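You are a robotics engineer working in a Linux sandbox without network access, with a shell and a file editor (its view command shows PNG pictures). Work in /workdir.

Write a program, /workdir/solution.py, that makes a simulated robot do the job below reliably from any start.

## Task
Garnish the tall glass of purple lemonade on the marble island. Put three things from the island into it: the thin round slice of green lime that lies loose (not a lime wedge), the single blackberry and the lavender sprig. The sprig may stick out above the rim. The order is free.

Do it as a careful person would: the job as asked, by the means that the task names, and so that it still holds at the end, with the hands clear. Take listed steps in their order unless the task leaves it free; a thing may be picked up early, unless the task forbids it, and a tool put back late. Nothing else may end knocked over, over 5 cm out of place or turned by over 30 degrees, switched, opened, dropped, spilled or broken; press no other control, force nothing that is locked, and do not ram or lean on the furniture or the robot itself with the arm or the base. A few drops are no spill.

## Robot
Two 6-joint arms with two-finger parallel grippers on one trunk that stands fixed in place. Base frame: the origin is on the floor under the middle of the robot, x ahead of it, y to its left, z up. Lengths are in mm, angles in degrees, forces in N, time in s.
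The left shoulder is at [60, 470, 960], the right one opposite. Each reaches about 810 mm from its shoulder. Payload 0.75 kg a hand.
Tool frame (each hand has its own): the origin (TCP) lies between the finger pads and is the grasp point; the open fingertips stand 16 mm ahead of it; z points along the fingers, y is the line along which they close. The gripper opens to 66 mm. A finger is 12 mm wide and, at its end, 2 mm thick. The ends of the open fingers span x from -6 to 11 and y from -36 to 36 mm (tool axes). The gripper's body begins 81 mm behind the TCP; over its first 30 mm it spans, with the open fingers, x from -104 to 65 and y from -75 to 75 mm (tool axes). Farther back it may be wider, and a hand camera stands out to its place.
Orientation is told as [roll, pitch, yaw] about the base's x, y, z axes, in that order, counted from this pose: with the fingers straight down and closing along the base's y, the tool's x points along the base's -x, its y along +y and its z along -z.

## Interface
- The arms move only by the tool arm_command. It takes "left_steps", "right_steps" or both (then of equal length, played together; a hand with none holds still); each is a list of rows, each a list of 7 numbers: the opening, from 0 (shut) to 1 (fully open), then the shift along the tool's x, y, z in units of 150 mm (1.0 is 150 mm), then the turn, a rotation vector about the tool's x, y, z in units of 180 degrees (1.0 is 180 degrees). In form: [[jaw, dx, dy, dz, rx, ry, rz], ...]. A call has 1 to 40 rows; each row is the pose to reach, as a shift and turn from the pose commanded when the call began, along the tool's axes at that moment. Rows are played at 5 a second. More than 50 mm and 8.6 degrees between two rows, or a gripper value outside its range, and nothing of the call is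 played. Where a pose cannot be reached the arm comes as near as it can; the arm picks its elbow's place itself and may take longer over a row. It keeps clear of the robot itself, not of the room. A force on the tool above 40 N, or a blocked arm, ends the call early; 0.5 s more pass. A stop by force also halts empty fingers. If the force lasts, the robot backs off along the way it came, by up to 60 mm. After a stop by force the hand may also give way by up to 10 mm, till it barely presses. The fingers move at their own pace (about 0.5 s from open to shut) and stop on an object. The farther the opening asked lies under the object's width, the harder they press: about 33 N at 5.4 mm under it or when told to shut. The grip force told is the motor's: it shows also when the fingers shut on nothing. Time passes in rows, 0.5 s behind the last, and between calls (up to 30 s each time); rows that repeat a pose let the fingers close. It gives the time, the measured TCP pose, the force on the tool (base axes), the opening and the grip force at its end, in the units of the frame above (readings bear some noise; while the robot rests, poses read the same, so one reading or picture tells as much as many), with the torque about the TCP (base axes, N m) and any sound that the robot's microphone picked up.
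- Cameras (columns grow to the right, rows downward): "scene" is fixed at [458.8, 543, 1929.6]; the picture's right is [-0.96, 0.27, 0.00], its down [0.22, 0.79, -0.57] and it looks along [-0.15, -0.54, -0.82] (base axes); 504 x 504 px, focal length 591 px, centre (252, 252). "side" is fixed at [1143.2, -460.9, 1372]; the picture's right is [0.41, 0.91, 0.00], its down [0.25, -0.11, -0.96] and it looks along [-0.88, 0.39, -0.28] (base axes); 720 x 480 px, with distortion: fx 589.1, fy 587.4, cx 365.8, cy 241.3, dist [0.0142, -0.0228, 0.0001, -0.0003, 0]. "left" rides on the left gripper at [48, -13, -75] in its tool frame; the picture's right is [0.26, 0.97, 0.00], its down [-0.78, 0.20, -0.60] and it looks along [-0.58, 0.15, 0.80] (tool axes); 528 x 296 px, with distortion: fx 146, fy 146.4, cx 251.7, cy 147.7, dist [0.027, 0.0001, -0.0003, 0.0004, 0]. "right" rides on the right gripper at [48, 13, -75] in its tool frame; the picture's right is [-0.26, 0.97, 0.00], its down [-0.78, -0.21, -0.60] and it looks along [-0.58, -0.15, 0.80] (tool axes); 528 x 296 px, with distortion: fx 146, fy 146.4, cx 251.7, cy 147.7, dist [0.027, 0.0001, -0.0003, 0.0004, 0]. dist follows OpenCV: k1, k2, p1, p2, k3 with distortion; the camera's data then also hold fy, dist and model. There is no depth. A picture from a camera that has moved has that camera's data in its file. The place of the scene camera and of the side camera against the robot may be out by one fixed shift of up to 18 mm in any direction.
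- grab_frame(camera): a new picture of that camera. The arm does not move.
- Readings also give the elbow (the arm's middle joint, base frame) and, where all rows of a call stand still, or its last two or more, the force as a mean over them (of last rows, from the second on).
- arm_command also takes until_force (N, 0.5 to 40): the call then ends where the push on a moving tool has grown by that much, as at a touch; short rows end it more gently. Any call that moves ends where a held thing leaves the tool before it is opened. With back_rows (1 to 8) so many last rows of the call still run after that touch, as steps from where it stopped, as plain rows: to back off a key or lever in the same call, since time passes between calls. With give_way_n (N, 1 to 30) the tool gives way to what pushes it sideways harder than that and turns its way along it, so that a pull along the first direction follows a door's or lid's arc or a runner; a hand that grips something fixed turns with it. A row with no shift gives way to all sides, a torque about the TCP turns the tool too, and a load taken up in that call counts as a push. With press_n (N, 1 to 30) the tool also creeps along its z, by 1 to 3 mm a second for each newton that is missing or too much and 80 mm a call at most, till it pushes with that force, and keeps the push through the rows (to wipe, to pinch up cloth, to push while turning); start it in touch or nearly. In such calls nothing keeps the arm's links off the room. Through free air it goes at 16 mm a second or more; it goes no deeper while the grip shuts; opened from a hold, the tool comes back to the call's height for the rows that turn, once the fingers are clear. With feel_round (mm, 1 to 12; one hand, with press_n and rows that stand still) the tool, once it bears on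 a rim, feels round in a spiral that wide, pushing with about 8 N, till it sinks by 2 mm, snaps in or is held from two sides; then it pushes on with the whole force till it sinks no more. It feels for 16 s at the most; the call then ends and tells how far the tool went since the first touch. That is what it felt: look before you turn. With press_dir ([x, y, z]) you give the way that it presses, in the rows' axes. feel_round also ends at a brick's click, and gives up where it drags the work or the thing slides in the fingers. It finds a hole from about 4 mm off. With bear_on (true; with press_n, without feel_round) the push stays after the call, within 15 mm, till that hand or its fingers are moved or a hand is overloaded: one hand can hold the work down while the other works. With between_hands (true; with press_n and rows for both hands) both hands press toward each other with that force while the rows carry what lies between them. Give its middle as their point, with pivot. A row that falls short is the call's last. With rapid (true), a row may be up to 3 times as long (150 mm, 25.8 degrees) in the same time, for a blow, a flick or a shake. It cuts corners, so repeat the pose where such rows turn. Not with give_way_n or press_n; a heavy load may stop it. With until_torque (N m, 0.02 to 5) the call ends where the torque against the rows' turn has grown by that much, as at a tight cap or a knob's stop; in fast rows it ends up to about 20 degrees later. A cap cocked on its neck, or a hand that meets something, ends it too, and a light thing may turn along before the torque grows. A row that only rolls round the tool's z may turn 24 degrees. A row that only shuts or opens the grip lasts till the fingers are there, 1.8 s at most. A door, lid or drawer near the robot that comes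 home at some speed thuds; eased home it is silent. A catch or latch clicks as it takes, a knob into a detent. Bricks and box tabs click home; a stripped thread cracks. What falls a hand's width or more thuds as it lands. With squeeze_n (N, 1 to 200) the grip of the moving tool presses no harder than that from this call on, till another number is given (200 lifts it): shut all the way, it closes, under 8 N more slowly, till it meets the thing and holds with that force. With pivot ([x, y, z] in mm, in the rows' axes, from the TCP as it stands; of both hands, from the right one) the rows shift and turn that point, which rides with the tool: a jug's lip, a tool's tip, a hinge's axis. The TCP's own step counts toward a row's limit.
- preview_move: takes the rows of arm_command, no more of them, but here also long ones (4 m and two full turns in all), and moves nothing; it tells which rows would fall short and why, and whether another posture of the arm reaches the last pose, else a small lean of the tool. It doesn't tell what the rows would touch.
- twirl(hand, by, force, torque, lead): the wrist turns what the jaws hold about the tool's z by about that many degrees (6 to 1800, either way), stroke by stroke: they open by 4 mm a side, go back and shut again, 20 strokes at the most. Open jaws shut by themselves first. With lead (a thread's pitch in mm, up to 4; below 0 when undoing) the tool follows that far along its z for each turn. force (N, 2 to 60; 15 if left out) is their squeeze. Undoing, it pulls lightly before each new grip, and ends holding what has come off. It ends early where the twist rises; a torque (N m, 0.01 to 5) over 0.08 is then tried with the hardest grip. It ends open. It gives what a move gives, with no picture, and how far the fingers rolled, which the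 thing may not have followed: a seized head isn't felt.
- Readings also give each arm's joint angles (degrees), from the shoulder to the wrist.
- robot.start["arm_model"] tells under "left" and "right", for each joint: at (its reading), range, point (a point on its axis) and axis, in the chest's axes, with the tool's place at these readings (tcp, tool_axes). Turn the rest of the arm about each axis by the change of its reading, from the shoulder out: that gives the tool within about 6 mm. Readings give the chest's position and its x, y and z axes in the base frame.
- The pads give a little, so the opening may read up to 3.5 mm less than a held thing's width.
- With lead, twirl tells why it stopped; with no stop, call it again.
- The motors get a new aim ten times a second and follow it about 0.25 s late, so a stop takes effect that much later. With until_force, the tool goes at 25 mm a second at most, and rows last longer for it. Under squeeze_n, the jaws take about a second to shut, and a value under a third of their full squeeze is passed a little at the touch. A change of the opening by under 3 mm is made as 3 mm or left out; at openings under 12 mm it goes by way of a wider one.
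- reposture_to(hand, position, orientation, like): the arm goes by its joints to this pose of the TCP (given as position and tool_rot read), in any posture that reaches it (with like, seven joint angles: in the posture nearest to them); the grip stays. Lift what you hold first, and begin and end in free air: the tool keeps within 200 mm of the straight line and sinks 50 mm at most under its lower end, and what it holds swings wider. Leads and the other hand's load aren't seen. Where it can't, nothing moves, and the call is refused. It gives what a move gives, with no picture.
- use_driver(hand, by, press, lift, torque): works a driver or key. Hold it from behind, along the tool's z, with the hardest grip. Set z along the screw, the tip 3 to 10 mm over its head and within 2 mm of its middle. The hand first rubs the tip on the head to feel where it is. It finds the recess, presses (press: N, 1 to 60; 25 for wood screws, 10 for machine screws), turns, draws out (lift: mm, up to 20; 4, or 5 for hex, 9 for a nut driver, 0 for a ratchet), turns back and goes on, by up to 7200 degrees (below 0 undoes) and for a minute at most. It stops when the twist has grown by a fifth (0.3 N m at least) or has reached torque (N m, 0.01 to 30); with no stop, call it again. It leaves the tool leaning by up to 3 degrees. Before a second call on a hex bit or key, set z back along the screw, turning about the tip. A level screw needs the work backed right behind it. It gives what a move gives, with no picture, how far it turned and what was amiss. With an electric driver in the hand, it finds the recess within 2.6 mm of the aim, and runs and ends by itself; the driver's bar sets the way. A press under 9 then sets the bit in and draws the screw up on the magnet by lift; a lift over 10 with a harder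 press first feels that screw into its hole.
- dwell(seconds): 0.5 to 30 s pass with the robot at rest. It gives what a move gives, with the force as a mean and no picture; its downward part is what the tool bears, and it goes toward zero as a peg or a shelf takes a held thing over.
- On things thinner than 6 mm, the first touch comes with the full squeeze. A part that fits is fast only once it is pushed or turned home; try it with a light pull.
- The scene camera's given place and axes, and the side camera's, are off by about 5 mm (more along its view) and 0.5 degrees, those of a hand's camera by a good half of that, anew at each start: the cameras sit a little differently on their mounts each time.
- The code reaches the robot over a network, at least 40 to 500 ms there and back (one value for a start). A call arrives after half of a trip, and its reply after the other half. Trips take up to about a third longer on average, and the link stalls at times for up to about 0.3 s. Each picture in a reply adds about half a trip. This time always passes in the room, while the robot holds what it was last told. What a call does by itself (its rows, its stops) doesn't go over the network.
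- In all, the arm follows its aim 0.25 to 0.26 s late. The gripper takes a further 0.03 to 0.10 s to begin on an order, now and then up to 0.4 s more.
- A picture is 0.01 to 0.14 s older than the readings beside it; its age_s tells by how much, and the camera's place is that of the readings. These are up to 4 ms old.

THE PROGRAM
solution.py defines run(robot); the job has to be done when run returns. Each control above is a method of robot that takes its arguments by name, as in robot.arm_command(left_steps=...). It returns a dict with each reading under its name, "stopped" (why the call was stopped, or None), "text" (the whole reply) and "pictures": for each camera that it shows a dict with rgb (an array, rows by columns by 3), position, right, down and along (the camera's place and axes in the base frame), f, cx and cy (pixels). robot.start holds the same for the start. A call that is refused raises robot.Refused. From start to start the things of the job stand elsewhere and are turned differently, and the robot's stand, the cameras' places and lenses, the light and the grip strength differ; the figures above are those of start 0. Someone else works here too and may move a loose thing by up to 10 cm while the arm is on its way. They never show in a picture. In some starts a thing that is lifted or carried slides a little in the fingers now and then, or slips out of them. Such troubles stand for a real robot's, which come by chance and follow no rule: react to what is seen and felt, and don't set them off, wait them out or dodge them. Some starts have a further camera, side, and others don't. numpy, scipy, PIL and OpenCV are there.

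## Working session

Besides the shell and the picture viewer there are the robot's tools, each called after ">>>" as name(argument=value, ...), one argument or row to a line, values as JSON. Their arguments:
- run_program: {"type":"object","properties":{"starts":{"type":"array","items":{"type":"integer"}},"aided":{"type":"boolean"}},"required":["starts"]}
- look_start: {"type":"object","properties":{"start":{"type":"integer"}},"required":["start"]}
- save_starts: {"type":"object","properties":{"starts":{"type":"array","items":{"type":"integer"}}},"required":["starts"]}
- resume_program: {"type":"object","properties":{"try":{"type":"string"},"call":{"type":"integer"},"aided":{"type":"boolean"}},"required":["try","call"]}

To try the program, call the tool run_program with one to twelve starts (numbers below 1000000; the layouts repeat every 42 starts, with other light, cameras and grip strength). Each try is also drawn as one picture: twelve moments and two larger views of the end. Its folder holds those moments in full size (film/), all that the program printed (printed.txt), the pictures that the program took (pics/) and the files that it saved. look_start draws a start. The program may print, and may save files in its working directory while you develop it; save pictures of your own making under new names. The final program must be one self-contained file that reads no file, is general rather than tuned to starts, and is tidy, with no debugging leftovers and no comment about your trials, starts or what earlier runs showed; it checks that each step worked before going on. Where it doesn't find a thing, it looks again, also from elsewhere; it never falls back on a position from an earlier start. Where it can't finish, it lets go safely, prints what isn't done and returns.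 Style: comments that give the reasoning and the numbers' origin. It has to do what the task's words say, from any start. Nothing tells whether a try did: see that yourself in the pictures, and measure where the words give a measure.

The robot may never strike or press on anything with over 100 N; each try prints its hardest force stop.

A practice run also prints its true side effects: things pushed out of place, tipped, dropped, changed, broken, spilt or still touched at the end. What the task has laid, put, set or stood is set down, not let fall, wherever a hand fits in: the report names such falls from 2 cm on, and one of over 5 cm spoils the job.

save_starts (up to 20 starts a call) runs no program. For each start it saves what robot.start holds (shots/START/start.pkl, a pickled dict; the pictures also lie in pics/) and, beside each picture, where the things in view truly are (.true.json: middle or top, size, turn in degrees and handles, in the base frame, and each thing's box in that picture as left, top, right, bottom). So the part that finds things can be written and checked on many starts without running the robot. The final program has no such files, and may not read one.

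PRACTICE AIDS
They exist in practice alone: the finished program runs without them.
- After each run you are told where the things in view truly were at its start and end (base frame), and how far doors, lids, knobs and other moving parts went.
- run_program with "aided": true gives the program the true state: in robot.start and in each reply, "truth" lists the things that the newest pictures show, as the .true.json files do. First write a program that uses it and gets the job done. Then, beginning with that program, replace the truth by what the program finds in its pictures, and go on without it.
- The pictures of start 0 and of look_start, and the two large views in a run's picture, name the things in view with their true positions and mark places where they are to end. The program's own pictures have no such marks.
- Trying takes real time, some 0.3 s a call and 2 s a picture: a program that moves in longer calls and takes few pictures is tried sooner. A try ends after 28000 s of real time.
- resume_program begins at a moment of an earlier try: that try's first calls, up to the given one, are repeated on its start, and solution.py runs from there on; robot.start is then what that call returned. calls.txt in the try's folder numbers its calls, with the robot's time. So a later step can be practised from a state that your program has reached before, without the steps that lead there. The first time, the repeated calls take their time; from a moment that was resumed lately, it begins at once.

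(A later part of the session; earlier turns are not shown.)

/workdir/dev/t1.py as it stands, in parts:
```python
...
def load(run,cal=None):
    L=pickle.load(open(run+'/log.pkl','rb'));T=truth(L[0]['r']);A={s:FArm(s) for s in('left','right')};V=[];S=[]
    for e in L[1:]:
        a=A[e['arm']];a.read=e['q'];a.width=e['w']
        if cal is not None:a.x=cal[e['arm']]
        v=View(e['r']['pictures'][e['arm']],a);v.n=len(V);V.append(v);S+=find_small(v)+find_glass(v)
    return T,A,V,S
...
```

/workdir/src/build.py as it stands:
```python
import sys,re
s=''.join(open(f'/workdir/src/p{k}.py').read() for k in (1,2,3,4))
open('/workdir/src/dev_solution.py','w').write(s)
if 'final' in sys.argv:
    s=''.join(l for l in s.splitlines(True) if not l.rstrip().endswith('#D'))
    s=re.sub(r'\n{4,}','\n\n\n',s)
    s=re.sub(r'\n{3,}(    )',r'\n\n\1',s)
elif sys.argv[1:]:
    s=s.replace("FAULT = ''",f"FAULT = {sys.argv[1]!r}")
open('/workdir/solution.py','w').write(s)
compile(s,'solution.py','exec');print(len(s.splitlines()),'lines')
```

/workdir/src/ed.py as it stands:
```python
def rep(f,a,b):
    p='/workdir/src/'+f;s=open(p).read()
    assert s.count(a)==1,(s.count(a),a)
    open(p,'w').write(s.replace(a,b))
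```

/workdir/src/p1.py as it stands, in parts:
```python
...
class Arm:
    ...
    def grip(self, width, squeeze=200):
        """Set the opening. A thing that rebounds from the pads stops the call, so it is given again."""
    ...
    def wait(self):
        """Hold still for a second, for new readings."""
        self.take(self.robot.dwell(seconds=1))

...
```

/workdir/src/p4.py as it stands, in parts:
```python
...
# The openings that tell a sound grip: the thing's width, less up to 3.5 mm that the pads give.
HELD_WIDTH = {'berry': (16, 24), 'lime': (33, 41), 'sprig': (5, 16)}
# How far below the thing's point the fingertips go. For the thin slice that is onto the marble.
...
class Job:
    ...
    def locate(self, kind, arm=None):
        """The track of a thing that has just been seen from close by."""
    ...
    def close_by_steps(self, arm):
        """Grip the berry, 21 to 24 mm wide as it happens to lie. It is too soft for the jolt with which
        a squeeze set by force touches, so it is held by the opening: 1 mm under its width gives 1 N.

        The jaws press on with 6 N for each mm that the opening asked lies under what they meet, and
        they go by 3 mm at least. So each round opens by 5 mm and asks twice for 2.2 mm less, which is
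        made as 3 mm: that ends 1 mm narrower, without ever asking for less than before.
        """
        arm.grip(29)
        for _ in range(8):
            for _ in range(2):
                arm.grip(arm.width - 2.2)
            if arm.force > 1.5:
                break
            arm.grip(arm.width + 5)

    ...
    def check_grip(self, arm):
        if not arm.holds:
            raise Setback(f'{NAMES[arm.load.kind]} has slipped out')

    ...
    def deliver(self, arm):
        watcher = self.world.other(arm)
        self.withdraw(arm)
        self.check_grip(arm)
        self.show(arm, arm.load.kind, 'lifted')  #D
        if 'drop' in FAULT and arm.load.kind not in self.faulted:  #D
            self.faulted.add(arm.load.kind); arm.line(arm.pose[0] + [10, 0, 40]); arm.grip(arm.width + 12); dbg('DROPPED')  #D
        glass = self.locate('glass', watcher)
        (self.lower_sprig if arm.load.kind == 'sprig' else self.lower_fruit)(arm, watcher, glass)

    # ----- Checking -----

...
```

```bash
cd /workdir; ls runs/032_start21; cat runs/032_start21/printed.txt; ls runs/032_start21/film; grep -n "grip\|STOP" runs/032_start21/dbg.txt | sed -n 40,90p | cut -c1-200; python3 - <<'E'
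import pickle
L=pickle.load(open('runs/032_start21/log.pkl','rb'))
print(len(L), L[0].keys(), L[5].keys())
t=[x for x in L[0]['r']['truth'] if 'berry' in x['name']]
print(t)
E
```

```text
calls.txt
dbg.txt
film
film.png
log.pkl
pics
printed.txt
solution.py
Trying again: the blackberry has slipped out.
Trying again: the blackberry is not in the glass.
Trying again: the lime slice has slipped out.
Trying again: the lime slice is not in the glass.
Trying again: the lavender sprig has slipped out.
Trying again: the lavender sprig is not in the glass.
Trying again: the glass does not show where it stood.
All three things are in the glass.
00_0s.png
01_32s.png
02_85s.png
03_110s.png
04_137s.png
05_174s.png
06_251s.png
07_315s.png
08_397s.png
09_496s.png
10_686s.png
11_799s.png
135:   grip 24.1 -> 23.2 0.1 [376.9 128.3 933.7]
136:   grip 21.0 -> 20.3 0.9 [377.  128.2 934.2]
137:   grip 25.3 -> 25.4 0.1 [377.2 128.  934.2]
138:   grip 23.2 -> 22.3 0.0 [377.2 128.  934.2]
139:   grip 20.1 -> 20.0 1.0 [377.2 128.  934.2]
140:   grip 25.0 -> 24.8 0.1 [377.2 128.  934.2]
141:   grip 22.6 -> 22.0 0.1 [377.2 128.  934.2]
142:   grip 19.8 -> 19.6 2.8 [377.2 128.  934.2]
162:   grip 27.6 -> 27.5 0.2 [ 491.    32.1 1083. ]
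170:   grip 66.0 -> 65.5 0.1 [ 423.9  150.7 1158.5]
177:   grip left score 17.6 room 25.0 z [ 17.1 -47.  -86.6] x [ 29.6 -81.4  50. ]
180:   grip 58.0 -> 57.6 0.1 [ 465.4  147.5 1055.2]
191:   grip 0 -> 37.1 4.2 [498.8 121.5 932.3]
192:   grip 0 -> 37.1 3.8 [499.1 121.3 932.9]
197:   grip 49.1 -> 49.1 0.1 [ 498.2  148.8 1023.3]
216:   grip 66.0 -> 66.1 0.0 [ 372.9   98.7 1157.1]
226:   grip left score 19.4 room 30.4 z [ 30.4 -52.7 -79.3] x [-39.7  68.7 -60.9]
229:   grip 58.0 -> 58.0 0.1 [ 412.2  172.1 1030. ]
240:   grip 0 -> 37.6 4.0 [498.7 141.5 933.2]
241:   grip 0 -> 37.6 3.7 [498.7 141.5 933.2]
261:   grip 45.6 -> 45.7 0.1 [ 491.1   32.7 1086.6]
269:   grip 66.0 -> 65.7 0.0 [ 468.4  167.8 1155. ]
280:   grip right score 20.9 room 51.9 z [  1.7  23.3 -97.2] x [ 7.1 97.  23.3]
283:   grip 36.0 -> 36.0 0.0 [ 507.4 -167.  1041.8]
293:   grip 20 -> 20.3 1.3 [ 487.6 -110.9  931.9]
297:   grip 0 -> 9.5 1.3 [ 485.6 -109.5  936.8]
298:   grip 0 -> 8.5 17.4 [ 486.  -109.9  936.8]
299:   grip 0 -> 8.5 17.8 [ 485.7 -110.1  936.8]
304:   grip 20.5 -> 20.5 0.1 [ 495.7 -123.5 1033.5]
330:   grip 66.0 -> 66.1 0.1 [ 390.   -95.8 1132.2]
406:   grip right score 12.3 room 27.7 z [ 35.1  30.  -88.7] x [-28.1 -87.  -40.6]
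409:   grip 36.0 -> 36.0 0.0 [ 515.3 -179.8 1041.4]
420:   grip 20 -> 20.2 0.1 [ 524.2 -115.1  936.3]
422:   grip 0 -> 11.0 3.3 [ 524.5 -114.7  936.1]
423:   grip 0 -> 11.0 3.1 [ 524.5 -114.7  936.1]
480:   grip 36.0 -> 35.8 0.1 [ 496.5    7.4 1127. ]
488:   grip 66.0 -> 65.9 0.1 [ 386.1  -61.5 1158.4]
106 dict_keys(['r']) dict_keys(['r', 'arm', 'q', 'w', 'errors', 'other'])
[{'name': 'blackberry', 'centre': [420.0, 118.0, 927.0], 'size': [21.0, 21.0, 24.0], 'yaw': 119.0, 'tilt': 0, 'foot_top_z': [915.0, 939.0]}]
```

```bash
cd /workdir; for r in 032_start20 032_start23 031_start48; do echo == $r; awk '/===== berry/,/===== lime/' runs/$r/dbg.txt | grep "grip \|STOP\|SETB\|DROP\|shut" | cut -c1-150 | awk '{ if ($1=="grip" && $3=="->") printf "%s>%s/%s ", $2,$4,$5; else print "\n"$0}'; echo; done
```

```text
== 032_start20

   grip left score 24.7 room 32.8 z [ 10.   -8.4 -99.1] x [-75.9  63.7 -13.1]
44.0>44.0/0.0 29>28.9/0.0 26.7>25.9/0.0 23.7>23.0/0.0 28.0>28.1/0.1 25.9>25.1/0.1 22.9>21.9/0.2 26.9>27.0/0.0 24.8>24.0/0.0 21.8>21.1/0.0 26.1>25.9/0.1 23.7>23.0/0.1 20.8>20.2/0.6 25.2>25.1/0.1 22.9>22.1/0.0 19.9>19.7/1.0 24.7>24.6/0.1 22.4>21.6/0.0 
STOP stopped in row 3 (left hand): the held thing left the tool; the commanded pose is now the measured one [447.3 230.3 935.3] 19.2 2.1 [-1.9, 1.8, -
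19.4>19.2/2.4 
  > berry shut tcp [447.3 230.3 935.3] true [441. 237. 927.] 31.0 0 in hand [10.1  1.1  7. ] to glass [-55. 159.] glass err [ 0.8 -3.2]
31.2>31.3/0.1 
DROPPED

SETBACK the blackberry has slipped out
66.0>65.9/0.0 
SETBACK the blackberry is not in the glass

   grip left score 24.4 room 48.1 z [ 12.9   2.3 -99.1] x [-97.6 -17.2 -13.1]
44.0>44.0/0.1 29>28.9/0.1 26.7>25.9/0.0 23.7>23.0/0.0 28.0>28.1/0.1 25.9>25.1/0.1 22.9>21.9/0.1 26.9>27.0/0.1 24.8>24.0/0.1 21.8>21.1/0.1 26.1>25.9/0.0 23.7>23.0/0.1 20.8>20.2/0.1 25.2>25.1/0.1 22.9>22.1/0.1 19.9>19.7/1.4 24.7>24.6/0.0 22.4>21.6/0.0 
STOP stopped in row 3 (left hand): the held thing left the tool; the commanded pose is now the measured one [449.7 233.9 935.2] 19.2 1.8 [-1.5, 1.1, -
19.4>19.2/2.3 
  > berry shut tcp [450.2 233.7 935.7] true [446. 240. 927.] 28.0 0 in hand [4.1 7.  8.2] to glass [-50. 162.] glass err [ 1.6 -5.6]
27.2>27.3/0.0 66.0>65.9/0.2 
== 032_start23

   grip left score 24.7 room 30.0 z [  8.4 -10.  -99.1] x [-63.7  75.9 -13.1]
44.0>44.0/0.0 29>29.0/0.2 26.8>26.0/0.2 23.8>23.0/0.1 28.0>28.0/0.1 25.8>25.0/0.1 22.8>22.0/0.0 27.0>27.0/0.0 24.8>24.0/0.1 21.8>21.0/0.1 26.0>26.0/0.0 23.8>23.0/0.1 20.8>20.2/0.4 25.2>25.2/0.1 23.0>22.2/0.1 20.0>19.6/1.3 24.6>24.6/0.0 22.4>21.6/0.1 19.4>19.2/2.2 
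  > berry shut tcp [413.8 253.9 934. ] true [414. 254. 927.] -141.0 0 in hand [0.8 0.2 6.9] to glass [-32. 226.] glass err [-3.3  0.6]
31.2>31.2/0.0 
DROPPED

SETBACK the blackberry has slipped out
66.0>66.0/0.1 
SETBACK the blackberry is not in the glass

   grip left score 24.5 room 52.7 z [ 13.1   0.  -99.1] x [-99.1   0.  -13.1]
44.0>44.0/0.1 29>29.0/0.1 26.8>26.1/0.3 23.9>24.2/3.5 
SETBACK the fingers have not got hold of the blackberry
34.2>34.2/0.0 66.0>66.0/0.0 
   grip left score 24.1 room 55.7 z [ -2.3 -12.9 -99.1] x [ 17.2  97.6 -13.1]
44.0>44.0/0.1 29>29.0/0.0 26.8>26.0/0.1 23.8>23.0/0.0 28.0>28.0/0.0 25.8>25.0/0.1 22.8>22.0/0.1 27.0>27.0/0.0 24.8>24.0/0.1 21.8>21.1/0.1 26.1>26.1/0.0 23.9>23.1/0.0 20.9>20.3/0.9 25.3>25.3/0.0 23.1>22.3/0.0 20.1>19.8/1.6 
  > berry shut tcp [412.  224.9 935. ] true [415. 226. 923.] 144.0 106 in hand [ 3.1  2.7 11.7] to glass [-31. 198.] glass err [-5.2 -0.1]
27.8>27.8/0.0 66.0>65.8/0.1 
== 031_start48

   grip left score 21.3 room 25.0 z [-13.1 -36.  -92.4] x [ 31.6  86.8 -38.3]
44.0>44.1/0.0 29>29.0/0.1 26.8>26.1/0.1 23.9>22.9/0.0 27.9>28.1/0.1 25.9>24.9/0.0 22.7>22.0/0.0 27.0>27.0/0.1 24.8>24.1/0.1 21.9>20.9/0.3 25.9>26.1/0.0 23.9>22.9/0.2 20.7>20.3/0.7 25.3>25.2/0.1 23.0>22.3/0.0 
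STOP stopped in row 3 (left hand): the held thing left the tool; the commanded pose is now the measured one [380.8 176.7 935.2] 19.7 1.3 [-2.1, 1.5, -
20.1>19.7/0.7 24.7>24.9/0.1 22.7>21.8/0.1 
STOP stopped in row 3 (left hand): the held thing left the tool; the commanded pose is now the measured one [380.8 176.7 935.2] 19.4 1.7 [-2.5, 0.6, -
19.6>19.4/1.9 
  > berry shut tcp [381.2 176.4 935.7] true [381. 176. 927.] -65.0 0 in hand [ 2.9 -0.1  8.2] to glass [-65.  98.] glass err [-1.2  1.5]
44.0>44.4/0.0 
   grip left score 21.7 room 25.8 z [ 38.3   0.  -92.4] x [-92.4   0.  -38.3]
44.0>44.4/0.0 
SETBACK the blackberry does not show between the fingers
54.4>54.5/0.2 66.0>66.1/0.0 
   grip left score 24.7 room 30.8 z [  8.4 -10.  -99.1] x [-63.7  75.9 -13.1]
44.0>44.1/0.1 29>29.0/0.1 26.8>26.1/0.1 23.9>22.9/0.0 27.9>28.1/0.1 25.9>24.9/0.0 22.7>22.0/0.1 27.0>27.0/0.2 24.8>24.1/0.1 21.9>20.9/0.0 25.9>26.1/0.1 23.9>22.9/0.0 20.7>20.0/0.4 25.0>25.2/0.1 23.0>22.0/0.0 19.8>19.4/0.8 24.4>24.4/0.1 22.2>21.5/0.0 19.3>18.8/0.9 23.8>23.8/0.0 21.6>20.9/0.0 
STOP stopped in row 3 (left hand): the held thing left the tool; the commanded pose is now the measured one [449.  228.1 936.6] 18.6 2.0 [8.8, -4.3, 5
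18.7>18.6/1.6 
  > berry shut tcp [448.4 227.7 936.6] true [449. 225. 925.] -90.0 71 in hand [-0.8 -1.2 11.9] to glass [  3. 147.] glass err [-1.2  1.5]
26.6>26.7/0.1 66.0>65.5/0.1 
```

```bash
cd /workdir; grep -n "" runs/032_start21/calls.txt | awk -F' ' '{print}' | sed -n 1,5p | cut -c1-200; grep -E " (19[0-9]|20[0-9])\.[0-9]" runs/032_start21/calls.txt | cut -c1-200 | head -20
```

```text
1:1 0.9 s reposture_to
2:2 3.9 s arm_command
3:3 4.2 s grab_frame
4:4 8.0 s arm_command
5:5 8.3 s grab_frame
92 190.5 s arm_command
93 190.8 s grab_frame
94 192.6 s arm_command
95 194.4 s arm_command
96 195.7 s arm_command
97 197.3 s arm_command
98 198.8 s arm_command
99 200.4 s arm_command
100 201.9 s arm_command
101 203.6 s arm_command
102 205.0 s arm_command
103 206.4 s arm_command
104 208.0 s arm_command
105 209.5 s arm_command
```

```bash
cd /workdir; printf 'def run(robot):\n    robot.dwell(seconds=1)\n' > solution.py
```

```text
(no output)
```

>>> resume_program(
  try="032_start21",
  call=97,
  aided=true,
)

```text
start 21: the program ran to its end; ended at 199 s after 1 calls; force stops 0; side effects: none; picture: runs/033_start21/film.png
truly, at the start (base frame, mm): lime slice middle [502.0, 114.0, 919.0], turned -123.0 degrees; tall cocktail glass middle [496.0, 28.0, 994.0], turned 90.0 degrees; blackberry middle [420.0, 118.0, 927.0], turned 119.0 degrees; lavender sprig middle [509.0, -170.0, 927.0], turned 109.0 degrees; large shaker tin middle [415.0, 488.0, 1003.0], turned 90.0 degrees; small glass jug middle [488.0, 604.0, 948.0], turned 90.0 degrees; copper teapot handle middle [693.0, -448.0, 1091.0], turned to -0.0 degrees (shut -124.0, open 124.0); small shaker tin middle [646.0, 563.0, 977.0], turned 90.0 degrees; small glass lid middle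 [693.0, -448.0, 1046.0], turned 90.0 degrees; ribbed glass teapot middle [683.0, -432.0, 975.0], turned 123.0 degrees; sugar syrup cup middle [691.0, 406.0, 965.0], turned 90.0 degrees
truly, at the end (base frame, mm): lime slice middle [502.0, 114.0, 919.0], turned -123.0 degrees; tall cocktail glass middle [496.0, 28.0, 994.0], turned 90.0 degrees; blackberry middle [377.0, 130.0, 924.0], turned 102.0 degrees; lavender sprig middle [509.0, -170.0, 927.0], turned 109.0 degrees; ice cube middle [477.0, 38.0, 1041.0], turned -120.0 degrees; ice cube middle [508.0, 34.0, 1038.0], turned 27.0 degrees; ice cube middle [501.0, 8.0, 1040.0], turned 6.0 degrees; lime wedge middle [658.0, 109.0, 950.0], turned -130.0 degrees; lime wedge middle [700.0, 77.0, 950.0], turned -70.0 degrees; island linen drawer middle [598.0, -75.0, 763.0], slid to 0.0 (shut 0.0, open 400.0); hibiscus saucer middle [660.0, -75.0, 925.0], turned 90.0 degrees; large shaker tin middle [415.0, 488.0, 1003.0], turned 90.0 degrees; bamboo chopping board middle [737.0, 263.0, 926.0], turned 96.0 degrees; sugar syrup cup middle [691.0, 406.0, 965.0], turned 90.0 degrees; lemon middle [798.0, 240.0, 963.0], turned 107.0 degrees; copper teapot handle middle [693.0, -448.0, 1091.0], turned to -0.0 degrees (shut -124.0, open 124.0)
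truly, parts that move: copper teapot handle turns from -124 (shut) to 124 (open) degrees: -0 at the start, -0 to -0 on the way, -0 at the end; island linen drawer slides from 0 (shut) to 400 (open) mm: 0 at the start, 0 to 0 on the way, 0 at the end
```

>>> resume_program(
  try="032_start21",
  call=101,
  aided=true,
)

```text
start 21: the program ran to its end; ended at 206 s after 1 calls; force stops 0; side effects: blackberry broken; picture: runs/034_start21/film.png
truly, at the start (base frame, mm): lime slice middle [502.0, 114.0, 919.0], turned -123.0 degrees; tall cocktail glass middle [496.0, 28.0, 994.0], turned 90.0 degrees; blackberry middle [420.0, 118.0, 927.0], turned 119.0 degrees; lavender sprig middle [509.0, -170.0, 927.0], turned 109.0 degrees; large shaker tin middle [415.0, 488.0, 1003.0], turned 90.0 degrees; small glass jug middle [488.0, 604.0, 948.0], turned 90.0 degrees; copper teapot handle middle [693.0, -448.0, 1091.0], turned to -0.0 degrees (shut -124.0, open 124.0); small shaker tin middle [646.0, 563.0, 977.0], turned 90.0 degrees; small glass lid middle [693.0, -448.0, 1046.0], turned 90.0 degrees; ribbed glass teapot middle [683.0, -432.0, 975.0], turned 123.0 degrees; sugar syrup cup middle [691.0, 406.0, 965.0], turned 90.0 degrees
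truly, at the end (base frame, mm): lime slice middle [502.0, 114.0, 919.0], turned -123.0 degrees; tall cocktail glass middle [496.0, 28.0, 994.0], turned 90.0 degrees; blackberry middle [376.0, 130.0, 924.0], turned 101.0 degrees; lavender sprig middle [509.0, -170.0, 927.0], turned 109.0 degrees; ice cube middle [477.0, 38.0, 1041.0], turned -120.0 degrees; ice cube middle [508.0, 34.0, 1038.0], turned 27.0 degrees; ice cube middle [501.0, 8.0, 1040.0], turned 6.0 degrees; lime wedge middle [658.0, 109.0, 950.0], turned -130.0 degrees; lime wedge middle [700.0, 77.0, 950.0], turned -70.0 degrees; island linen drawer middle [598.0, -75.0, 763.0], slid to 0.0 (shut 0.0, open 400.0); hibiscus saucer middle [660.0, -75.0, 925.0], turned 90.0 degrees; large shaker tin middle [415.0, 488.0, 1003.0], turned 90.0 degrees; bamboo chopping board middle [737.0, 263.0, 926.0], turned 96.0 degrees; sugar syrup cup middle [691.0, 406.0, 965.0], turned 90.0 degrees; copper teapot handle middle [693.0, -448.0, 1091.0], turned to -0.0 degrees (shut -124.0, open 124.0)
truly, parts that move: copper teapot handle turns from -124 (shut) to 124 (open) degrees: -0 at the start, -0 to -0 on the way, -0 at the end; island linen drawer slides from 0 (shut) to 400 (open) mm: 0 at the start, 0 to 0 on the way, 0 at the end
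```

```bash
cd /workdir/src; python3 - <<'E'
from ed import rep
rep('p4.py','''        """Grip the berry, 21 to 24 mm wide as it happens to lie. It is too soft for the jolt with which
        a squeeze set by force touches, so it is held by the opening: 1 mm under its width gives 1 N.
''','''        """Grip the berry, 21 to 28 mm wide as it happens to lie. It is too soft for the jolt with which
        a squeeze set by force touches, so it is held by the opening: 1 mm under its width gives 1 N.
''')
rep('p4.py','''        arm.grip(29)
        for _ in range(8):
            for _ in range(2):
                arm.grip(arm.width - 2.2)
            if arm.force > 1.5:
''','''        arm.grip(34)
        for _ in range(13):
            arm.grip(arm.width - 2.2)
            if not arm.holds:
                arm.grip(arm.width - 2.2)
            if arm.force > 1.5:
''')
rep('p4.py',"'berry': (16, 24)","'berry': (16, 25)")
rep('p4.py','''        glass = self.locate('glass', watcher)
''','''        glass = self.locate('glass', watcher)
        arm.wait()
        self.check_grip(arm)
''')
E
python3 build.py; cat p2.py
```

```text
1405 lines


# ---------------------------------------------------------------------------------------------
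# Finding things in a hand camera's picture
# ---------------------------------------------------------------------------------------------

# Heights of the marble, of the glass's rim, and of the top and the bottom of its lemonade.
TABLE, RIM, SURFACE, BOTTOM = 915., 1073., 1053., 930.
# The height of the point by which each thing is told, and how far it may differ from that. The
# sprig is told by its flower head, which may stand off the marble or droop over the edge.
HEIGHT = {'berry': 925.5, 'lime': 920., 'sprig': 924., 'glass': 1020.}
HEIGHT_SPREAD = {'berry': 1., 'lime': .7, 'sprig': 12., 'glass': 3.}
# Pictures are redrawn on a level map of all that the arms reach, at the small things' height.
# There a thing has its true size and shape, from wherever it was seen.
CELL = 1.5
MAP = np.stack(np.meshgrid(np.arange(180, 760, CELL), np.arange(-660, 660, CELL), 922., indexing='ij'),
               -1)[:, :, 0].astype(np.float32)
# Corners of a finger in the tool frame, with y counted from its pad: it hides that much.
FINGER = np.array([(-3, 0, 17), (10, 0, 17), (10, 3, 17), (24, 26, -30), (27, 27, -47), (-28, 0, -80), (20, 44, -78)])
# The flower head is 52 mm long, and the stem goes on for 150 mm from its base.
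HEAD, STEM = 52., 150.


class View:
    """A picture. Its camera's place is kept as the hand's posture, so that it can be corrected."""

    def __init__(self, picture, arm):
        self.arm, self.read, self.rgb = arm, arm.read, picture['rgb']
        self.focal = np.array([picture['f'], picture.get('fy', picture['f'])])
        self.centre = np.array([picture['cx'], picture['cy']])
        self.k1, self.k2 = (float(k) for k in picture.get('dist', (0, 0))[:2])
        p, axes, _ = forward(arm.side, arm.read)
        u, _, v = np.linalg.svd(np.array([picture['right'], picture['down'], picture['along']], float).T)
        self.mount_place, self.mount_axes = (np.array(picture['position']) - p) @ axes, axes.T @ u @ v
        self.correct()
        hidden = np.zeros(self.rgb.shape[:2], np.uint8)
        for side in (-1, 1):
            corners = ((FINGER + [0, arm.width / 2, 0]) * [1, side, 1] - self.mount_place) @ self.mount_axes
            outline = corners[:, :2] / np.maximum(corners[:, 2:], 3) * self.focal + self.centre
            cv2.fillConvexPoly(hidden, cv2.convexHull(outline.astype(np.int32)), 1)
        self.free = 1 - cv2.dilate(hidden, np.ones((7, 7), np.uint8))
        self.white = self.marble()

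    def correct(self):
        (self.place,), (self.axes,) = self.arm.cameras([self])

    def lens(self, flat):
        r2 = (flat * flat).sum(-1, keepdims=True)
        return 1 + self.k1 * r2 + self.k2 * r2 * r2

    def pixels(self, points):
        local = (points - self.place.astype(points.dtype)) @ self.axes.astype(points.dtype)
        flat = np.clip(local[..., :2] / np.maximum(local[..., 2:], 1e-3), -4, 4)
        return (flat * self.lens(flat) * self.focal + self.centre).astype(np.float32)

    def rays(self):
        """The direction of every pixel."""
        v, u = np.indices(self.free.shape)
        flat = bent = (np.dstack([u, v]) - self.centre) / self.focal
        for _ in range(6):
            flat = bent / self.lens(flat)
        return unit(np.dstack([flat, np.ones(u.shape)])) @ self.axes.T

    def sample(self, image, points):
        """What an image of this view holds at a two-dimensional array of points."""
        return cv2.remap(image, self.pixels(points), None, cv2.INTER_LINEAR)

    def marble(self):
        """The colour of the marble, the commonest pale thing along the island's front. Colours
        are counted against it, which takes out the light and the camera's cast."""
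        cells = MAP[65:300:6, 100:-100:6]
        rgb = self.sample(self.rgb, cells)[self.sample(self.free, cells) > 0].astype(np.float32)
        rgb = rgb[(rgb.min(1) > .65 * rgb.max(1)) & (rgb.mean(1) > 60) & (rgb.max(1) < 252)]
        if len(rgb) < 30:
            return np.full(3, 170, np.float32)
        return np.median(rgb[rgb.mean(1) >= np.percentile(rgb.mean(1), 40)], 0)

    def glare(self, directions):
        """How much (0 to 1) of the 10 degrees round each direction is white with a lamp's reflection."""
        white = cv2.blur((self.rgb.min(-1) > 245).astype(np.float32), (25, 25))
        return self.sample(white, self.place + directions[None])[0]

    def colour(self):
        return cv2.GaussianBlur(self.rgb / self.white, (0, 0), .6)


class Sighting:
    """The direction in which a view shows a thing, and how well (0 to 1) it looked like it."""

    def __init__(self, view, kind, point, quality, ends=None):
        self.view, self.kind, self.quality = view, kind, quality
        self.ray = unit(point - view.place) @ view.axes
        self.plane = None if ends is None else unit(np.cross(*(ends - view.place))) @ view.axes

    @property
    def direction(self):
        return self.view.axes @ self.ray

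    def at_height(self, z):
        return self.view.place + self.direction * (z - self.view.place[Z]) / self.direction[Z]

    def miss(self, point):
        return norm(np.cross(point - self.view.place, self.direction))


def tints(colour):
    """Lightness, and how purple (lemonade), blue (lavender), green (lime) and marble-like it is."""
    r, g, b = np.moveaxis(colour, -1, 0)
    light = (r + g + b) / 3
    scale = light + .15  # the constant keeps the grain of dark pixels from counting as colour
    purple = (np.minimum(r, b) - g) / scale
    blue = (b - np.maximum(r, g)) / scale
    green = (g - b - 3 * np.maximum(r - g, 0)) / scale  # wood and lemons have more red than green
    grey = (colour.max(-1) - colour.min(-1)) / scale < .2
    return light, purple, blue, green, grey & (light > .4)


def ramp(value, low, high):
    return np.clip((value - low) / (high - low), 0, 1)


def blobs(evidence, floor, least, most):
    """Patches of least to most cells. Each is cut at half its own strength, where a blurred edge lies."""
    labels, _ = ndimage.label(evidence > floor)
    for k, box in enumerate(ndimage.find_objects(labels), 1):
        patch = labels[box] == k
        if patch.sum() < least:
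            continue
        strength = np.percentile(evidence[box][patch], 85)
        patch = ndimage.binary_fill_holes(patch & (evidence[box] > strength / 2))
        if least <= patch.sum() <= most:
            yield np.argwhere(patch) + [box[0].start, box[1].start], strength


def overhead(view, cells):
    """The tints of a map's cells, their places from the camera, and which of them are seen well."""
    sight = cells - view.place.astype(np.float32)
    # Beyond 600 mm a berry is too few pixels to tell. Seen flatter than 24 degrees it merges with
    # what stands behind it, unless it is close by.
    far = norm(sight)
    seen = (view.sample(view.free, cells) > 0) & (far < 600) & (-sight[..., Z] / far > np.minimum(far / 700, .4))
    return tints(view.sample(view.colour(), cells)), sight, seen


def find_fruit(view):
    """Sightings of the berry and the lime slice."""
    (light, _, _, green, marble), sight, seen = overhead(view, MAP)
    around = cv2.morphologyEx(light * seen, cv2.MORPH_CLOSE, np.ones((41, 41), np.uint8))
    dark = (1 - light / np.maximum(around, .3)) * seen
    found = []
    # The berry is a black ball of 22 mm, the slice a green disc of 40 by 8 mm. Each has to fill its
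    # outline and have bare marble all round, which rules out the wedges and whatever lies in a dish.
    for kind, evidence, floor in (('berry', dark, .3), ('lime', green * seen, .1)):
        for cells, strength in blobs(evidence, floor, 80, 1100):
            middle = cells.mean(0)
            i, j = np.round(middle).astype(int)
            steep, along = max(-unit(sight[i, j])[Z], .25), unit(sight[i, j, :2])
            radii = (11 / steep, 11) if kind == 'berry' else (20 + 4 * np.sqrt(1 - steep ** 2) / steep, 20)
            to_radii = np.array([along, [-along[1], along[0]]]).T * CELL / radii
            box = np.s_[max(i - 40, 0):min(i + 41, len(MAP)), max(j - 40, 0):min(j + 41, len(MAP[0]))]
            out = norm((np.moveaxis(np.mgrid[box], 0, -1) - middle) @ to_radii)
            ring = (out > 1.4) & (out < 2) & seen[box]
            if not seen[box][out < 1.15].all() or not ring.any():
                continue
            shared = (norm((cells - middle) @ to_radii) < 1).sum()
            quality = shared / (len(cells) + (out < 1).sum() - shared) * marble[box][ring].mean()
            quality *= ramp(strength, .5, .7) if kind == 'berry' else ramp(strength, .1, .14)
            # A flat thing's middle is that of its patch on the map, a ball's that of its patch in the
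            # picture, where a cell's size falls with the cube of its distance.
            rays = sight[tuple(cells.T)]
            ray = np.average(rays, 0, norm(rays) ** -4 if kind == 'berry' else None)
            found.append(Sighting(view, kind, view.place + ray, quality))
    return found


def find_flower(view, height):
    """Sightings of the sprig's flower head, on a map at the height where it is expected."""
    level = MAP + np.float32([0, 0, height - MAP[0, 0, Z]])
    (_, purple, blue, _, _), sight, seen = overhead(view, level)
    found = []
    # It is a blue-violet bar, 52 mm long and 12 mm thick; the lemonade is as red as it is blue.
    violet = cv2.GaussianBlur(np.minimum(blue, .3) * (blue > purple) * seen, (0, 0), 1.5)
    inside = cv2.erode(seen.astype(np.uint8), np.ones((5, 5), np.uint8), borderValue=0)
    for cells, strength in blobs(violet, .04, 100, 1200):
        middle = cells.mean(0)
        _, spread, lines = np.linalg.svd(cells - middle, full_matrices=False)
        length, breadth = spread * CELL * np.sqrt(12 / len(cells))
        # Seen from aslant, its thickness adds to the patch along the line of sight.
        ray = sight[tuple(middle.astype(int))]
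        longer, broader = 12 * np.abs(lines @ ray[:2] / ray[Z])
        quality = np.exp(-(np.log(length / (HEAD + longer)) / .5) ** 2
                         - (np.log(breadth / np.hypot(12, broader)) / .8) ** 2)
        centre, half = level[0, 0] + [*middle * CELL, 0], np.r_[lines[0], 0] * length / 2
        if inside[tuple(cells.T)].all():
            found.append(Sighting(view, 'sprig', centre, quality * ramp(strength, .04, .11),
                                  np.array([centre - half, centre + half])))
    return found


def find_glass(view):
    """Sightings of the glass: the outline of its lemonade, a cone of 25 to 32 mm radius, is fitted
    to each large purple patch."""
    _, purple, blue, green, _ = tints(view.colour())
    rays = view.rays()
    # What the floating slice covers tells nothing about the outline.
    covered = cv2.dilate((green > .05).astype(np.uint8), np.ones((5, 5), np.uint8))
    usable = (view.free > covered) & (rays[..., Z] < -.1)
    slopes = rays[..., :2] / np.minimum(rays[..., 2:], -.1)
    evidence = np.clip(purple * (purple > blue), 0, .16) * usable
    found = []
    for cells, strength in blobs(cv2.GaussianBlur(evidence, (0, 0), 1), .05, 150, 40000):
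        guess = view.place[:2] + slopes[tuple(cells.T)].mean(0) * (1000 - view.place[Z])
        if not (250 < guess[X] < 750 and abs(guess[Y]) < 500):
            continue
        near = np.zeros_like(view.free)
        near[tuple(cells.T)] = 1
        near = (cv2.dilate(near, np.ones((25, 25), np.uint8)) > 0) & usable
        every = max(near.sum() // 4000, 1)
        slope, shown = slopes[near][::every], ramp(evidence[near][::every], 0, .8 * strength)
        blur = 1.4 * norm(np.r_[guess, 1000] - view.place) / view.focal[0]

        def misfit(centre):
            away = centre - view.place[:2]
            z = np.clip(view.place[Z] + slope @ away / (norm(slope) ** 2 + 1e-9), BOTTOM, SURFACE)
            gap = norm(slope * (z - view.place[Z])[:, None] - away) - np.interp(z, (BOTTOM, SURFACE), (25, 32))
            return .5 - .5 * np.tanh(gap / blur) - shown

        fit = least_squares(misfit, guess, x_scale=10, max_nfev=25)
        match = np.minimum(fit.fun + shown, shown).sum() / np.maximum(fit.fun + shown, shown).sum()
        ring = 32 * turn(Z, np.arange(0, 360, 45))[..., X]
        in_view = view.sample(view.free, np.array([ring + [*fit.x, z] for z in (BOTTOM, 990, SURFACE)])).mean()
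        sighting = Sighting(view, 'glass', np.r_[fit.x, HEIGHT['glass']], ramp(match, .55, .8))
        # From steeper than 53 degrees the glass's wall mirrors the marble and hides the lemonade.
        if in_view > .6 and sighting.direction[Z] > -.8:
            found.append(sighting)
    return found


def new_green(view, before):
    """How surely (0 to 1) each pixel shows a stem that an earlier view from the same place did not.
    A stem one pixel wide is about 0.05 greener than what lies behind it, or against the light
    about 0.2 darker."""
    r, g, b = np.moveaxis(view.colour() - before.colour(), -1, 0)
    return ramp(g - (r + b) / 2 + np.maximum(-g, 0) / 4, .01, .06)


def green_lines(view):
    """How surely each pixel shows a stem, from one view: it has to be greener than its surroundings
    against both red and blue, which holds neither for wood and brass nor for anything broad."""
    r, g, b = np.moveaxis(view.colour(), -1, 0)
    contrasts = (np.clip(128 + 255 * (g - other), 0, 255).astype(np.uint8) for other in (r, b))
    return ramp(np.minimum(*(c.astype(np.float32) - cv2.medianBlur(c, 15) for c in contrasts)) / 255, .005, .035)


def trace_stem(witnesses, base, axis):
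    """The end of the stem that leaves base roughly along axis, and each witness's support (0 to 1)
    for its near and its far half.

    A witness is a view, how surely each of its pixels shows a stem, and the pose (origin, axes) that
    base and axis are given in. All gently bowed curves are tried, on a 3 mm grid that reaches 72 mm
    to each side; the one that is green in most views wins.
    """
    axes = frame(axis, np.eye(3)[np.argmin(np.abs(axis))])
    lengths, offsets = np.arange(15, STEM - 9, 5), np.arange(-72, 73, 3)
    points = base + np.stack(np.meshgrid(lengths, offsets, offsets, indexing='ij'), -1) @ axes.T
    votes = []
    for view, stem, origin, turned in witnesses:
        evidence = cv2.GaussianBlur(stem.astype(np.float32) * view.free, (0, 0), 1)
        places = (origin + points @ turned.T).reshape(len(lengths), -1, 3)
        votes.append(view.sample(evidence, places) * (places[..., Z] > TABLE - 20))
    votes = np.reshape(votes, (len(witnesses),) + points.shape[:3])
    t = lengths / lengths[-1]
    end, bow = combinations(np.arange(len(offsets)) - len(offsets) // 2, np.arange(-4, 5))
    curves = np.round(end[:, None] * t + bow[:, None] * 4 * t * (1 - t)).astype(int)
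    curves = np.clip(curves + len(offsets) // 2, 0, len(offsets) - 1)
    total = sum(layer[cells][:, cells] for layer, cells in zip(votes.mean(0), curves.T))
    i, j = np.unravel_index(total.argmax(), total.shape)
    tip = base + STEM * unit(points[-1, curves[i, -1], curves[j, -1]] - base)
    support = votes[:, range(len(lengths)), curves[i], curves[j]]
    return tip, *(half.mean(1) for half in np.array_split(support, 2, axis=1))
```

```bash
cd /workdir/src; cat p3.py
```

```text
# ---------------------------------------------------------------------------------------------
# Where things are
# ---------------------------------------------------------------------------------------------

# How well a picture tells each thing's middle: an angle (about half a pixel), and a length for
# how lopsided its outline is.
SHARPNESS = {'berry': (.12, .5), 'lime': (.12, .5), 'sprig': (.2, 1.5), 'glass': (.25, 1.5)}
# How large Arm.errors may be. The task gives 2 to 6 degrees for the hand, most of it from the wrist,
# and a good 2.5 mm and 0.25 degrees for the camera's mount.
ERROR_SPREAD = np.array([1., .5, .7, 3., 1.5, 2.6, 2.5, 2.5, 2.5, .25, .25, .25])


class Track:
    """The sightings of one thing at one place. A thing that has moved gets a new track."""

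    def __init__(self, kind):
        self.kind, self.sightings, self.point, self.there = kind, [], None, True

    @property
    def weight(self):
        return sum(sighting.quality ** 2 for sighting in self.sightings)

    def add(self, sighting, slack):
        """The point is the one nearest to all rays, each good to slack mm, and to its usual height."""
        self.sightings.append(sighting)
        normal = np.outer(UP, UP) * (slack / HEIGHT_SPREAD[self.kind]) ** 2
        pull = normal @ UP * HEIGHT[self.kind]
        for each in self.sightings:
            across = each.quality * (np.eye(3) - np.outer(each.direction, each.direction))
            normal, pull = normal + across, pull + across @ each.view.place
        self.point = np.linalg.solve(normal, pull)


class World:
    """What the cameras have seen, and the room that this leaves to the arms."""

    def __init__(self, robot):
        self.robot = robot
        self.arms = [Arm(robot, 'left'), Arm(robot, 'right')]
        self.sightings, self.tracks = [], []
        # The glass's first place tells where the island stands; its latest, what to keep clear of.
        self.island = self.glass = None
        self.sprig_in_glass = False

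    def other(self, arm):
        return self.arms[arm is self.arms[0]]

    def picture(self, arm):
        reply = self.robot.grab_frame(camera=arm.side)
        LOG.append(dict(r=reply, arm=arm.side, q=arm.read, w=arm.width, errors=arm.errors, other=self.other(arm).q))  #D
        return View(reply['pictures'][arm.side], arm)

    def collect(self, view):
        sprig = self.best('sprig')
        height = sprig.point[Z] if sprig and sprig.weight > 1 else HEIGHT['sprig']
        found = [s for s in find_fruit(view) + find_flower(view, height) + find_glass(view) if s.quality > .25]
        self.sightings += found
        dbg('   pic', len(LOG) - 1, view.arm.side, [(s.kind, round(float(s.quality), 2), s.at_height(HEIGHT[s.kind])[:2].round().tolist()) for s in found])  #D
        return found

    def file(self, sightings, gate):
        """Give each sighting to the nearest track within the gate, or else to a new one."""
        for sighting in sorted(sightings, key=lambda s: -s.quality):
            # A flower head's middle is vaguer than the others, and its height is not known.
            reach = gate + 10 * (sighting.kind == 'sprig')
            near = [t for t in self.tracks if t.there and t.kind == sighting.kind and sighting.miss(t.point) < reach]
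            if not near:
                near = [Track(sighting.kind)]
                self.tracks += near
            max(near, key=lambda t: t.weight).add(sighting, gate / 4)

    def adjust(self):
        """Fit both arms' errors and all tracks' points to the sightings, robustly."""
        tracks = [t for t in self.tracks if t.weight > 1]
        seen = [(s, k) for k, t in enumerate(tracks) for s in t.sightings]
        heights, spreads = (np.array([table[t.kind] for t in tracks]) for table in (HEIGHT, HEIGHT_SPREAD))
        groups = []
        for arm in self.arms:
            own = [(s, k) for s, k in seen if s.view.arm is arm]
            angle, length = np.reshape([SHARPNESS[s.kind] for s, _ in own], (-1, 2)).T
            far = np.array([norm(tracks[k].point - s.view.place) for s, k in own])
            trust = np.array([s.quality for s, _ in own]) / np.hypot(np.radians(angle), length / far)
            groups.append((arm, [s.view for s, _ in own], [k for _, k in own], [s.ray for s, _ in own], trust))
        # A joint error shows less at the fingers than its size suggests: the task puts them only some
        # millimetres off. This posture has them on the marble in front of the arm.
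        working = np.array([0., 12., 128., 0., 30., 0.])

        def misfit(values):
            points = values[24:].reshape(-1, 3)
            parts = [(points[:, Z] - heights) / spreads]
            for errors, (arm, views, which, rays, trust) in zip(values[:24].reshape(2, 12), groups):
                fingers = forward(arm.side, working + errors[:6])[0] - forward(arm.side, working)[0]
                parts += [errors / ERROR_SPREAD, fingers / (2.5, 6, 2.5)]
                if views:
                    places, axes = arm.cameras(views, errors)
                    expected = (unit(points[which] - places)[:, None] @ axes)[:, 0]
                    parts.append(((expected - rays) * trust[:, None]).ravel())
            return np.concatenate(parts)

        start = np.concatenate([arm.errors for arm in self.arms] + [t.point for t in tracks])
        fit = least_squares(misfit, start, loss='soft_l1', f_scale=1.5, x_scale='jac', ftol=1e-4, max_nfev=40)
        for arm, errors in zip(self.arms, fit.x[:24].reshape(2, 12)):
            arm.errors = errors
        for track, point in zip(tracks, fit.x[24:].reshape(-1, 3)):
            track.point = point
        for view in {s.view for s in self.sightings}:
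            view.correct()
        self.rms = np.sqrt(np.mean(fit.fun ** 2))  #D

    def calibrate(self):
        """Sort the first sightings into tracks. Raw readings put a thing up to 70 mm off; each fit
        allows a narrower gate, and the last one parts a thing's places if it was moved meanwhile."""
        for gate in (70, 25, 10):
            self.tracks = []
            self.file(self.sightings, gate)
            self.adjust()
        self.note_glass()

    def note_glass(self):
        track = self.best('glass')
        if track is not None:
            self.glass = track.point
            if self.island is None:
                self.island = track.point

    def look(self, arm):
        """Take a picture and learn from it; gives the view."""
        view = self.picture(arm)
        self.file(self.collect(view), 10)
        self.adjust()
        view.correct()
        self.note_glass()
        return view

    def best(self, kind):
        """The best supported place of a thing that no closer look has ruled out."""
        tracks = [t for t in self.tracks if t.there and t.kind == kind and t.weight > .2]
        if kind != 'glass' and self.glass is not None:
            # The lime wedges lie on the board, 250 mm behind the glass.
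            tracks = [t for t in tracks if norm((t.point - self.glass)[:2]) > 40 and t.point[X] < self.island[X] + 200]
        return max(tracks, key=lambda t: t.weight, default=None)

    def drop(self, track):
        """A closer look has shown that nothing is there."""
        track.there = False
        self.note_glass()

    def forget(self, kind):
        for track in self.tracks:
            track.there &= track.kind != kind

    def glass_gap(self, points):
        """How far points are from the glass and from what is in it. It is 80 mm across from halfway up
        and 66 mm at its foot, and its wall is 5 mm thick."""
        if self.glass is None:
            return points[..., Z] - RIM
        out, z = norm(points[..., :2] - self.glass[:2]), points[..., Z]
        if self.sprig_in_glass:
            return box_gap(out - 75, z - RIM - 60)
        out = out - np.interp(z, (TABLE, 990), (33, 40))
        return np.minimum(box_gap(np.abs(out + 2.5) - 2.5, z - RIM), box_gap(out, z - SURFACE))

    def crockery_gap(self, points):
        """How far points are from the parts of the island that its other things stand on: the dishes
        and the board behind the glass, the shaker tins at the left end, the teapots at the right."""
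        if self.island is None:
            return np.inf
        x, y, z = np.moveaxis(points - self.island * [1, 1, 0], -1, 0)
        return np.minimum.reduce([box_gap(100 - x, z - 1010), box_gap(-135 - x, 405 - y, z - 1095),
                                  box_gap(110 - x, y + 370, z - 1160)])

    def clearance(self, arm, q, width=None, gripping=None, loaded=True, crockery=True):
        """The least gap between the arm at these joint angles and all else. When it is gripping a
        thing, that thing does not count, nor does the other arm (it makes way), nor the marble for
        the fingers."""
        shape = hand_shape(arm.width if width is None else width)
        if loaded and arm.load:
            shape = np.vstack([shape, arm.load.shape])
        points, radii = spheres(arm.side, q, shape)
        # The hand stays ahead of the shoulders, where the robot's own mast is not in its way.
        above, ahead = points[..., Z] - TABLE, points[..., X] - SHOULDER[arm.side][X]
        ahead[..., len(shape):] = np.inf
        if gripping:
            above[..., :FINGER_POINTS] = np.inf
        gaps = [self.glass_gap(points), above, ahead]
        if crockery:
            gaps.append(self.crockery_gap(points))
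        for kind, radius, top in (('berry', 12, 939), ('lime', 20, 923), ('sprig', 28, 935)):
            track = self.best(kind)
            if kind != gripping and track is not None and track.weight > 1:
                gaps.append(box_gap(norm(points[..., :2] - track.point[:2]) - radius, points[..., Z] - top))
        if not gripping:
            other = self.other(arm)
            rough = np.vstack([ROUGH_HAND, other.load.shape]) if other.load else ROUGH_HAND
            gaps += [norm(points - centre) - radius for centre, radius in zip(*spheres(other.side, other.q, rough))]
        return (np.min(np.broadcast_arrays(*gaps), 0) - radii).min(-1)


def box_gap(*outside):
    """The distance from a solid, given how far outside of each of its faces the points lie."""
    outside = np.array(outside)
    return np.sqrt((np.maximum(outside, 0) ** 2).sum(0)) + np.minimum(outside.max(0), 0)


def hand_shape(width):
    """The hand as spheres (x, y, z, radius) in the tool frame: the edges of the fingers, which
    widen toward their roots, then the gripper's body, its bracket and the camera."""
    fingers = [(x, side * (width / 2 + y), 16 - back, 0) for back in (0, 5, 10, 16, 23, 31, 40, 51, 63, 80)
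               for x in (-2 - .33 * back, 9 + .29 * back) for y in (0, 2 + .38 * back) for side in (-1, 1)]
    body = [(x, y, z, 8) for x in (-34, -3, 28, 59) for y in (-69, -35, 0, 35, 69) for z in (-88, -128)]
    bracket = [(x, y, z, 8) for x in (-104, -70) for y in (-22, 22) for z in (-88, -128)]
    camera = [(x, y, -77, 8) for x in (36, 60) for y in (-28, 0, 28)]
    return np.array(fingers + body + bracket + camera + [(0, 0, -160, 42)])


FINGER_POINTS = 80
# The same in three spheres, which is enough to keep the hands apart.
ROUGH_HAND = np.array([(0, 0, -12, 45), (0, 0, -60, 72), (-10, 0, -115, 105)], float)


def spheres(side, q, shape):
    """The centres and radii of a hand's spheres and of five more along its forearm."""
    p, axes, elbow = forward(side, q)
    wrist = p - HAND * axes[..., Z]
    forearm = wrist[..., None, :] + np.linspace(0, 1, 5)[:, None] * (elbow - wrist)[..., None, :]
    hand = p[..., None, :] + shape[:, :3] @ flip(axes)
    return np.concatenate([hand, forearm], -2), np.r_[shape[:, 3], [42] * 5]
```

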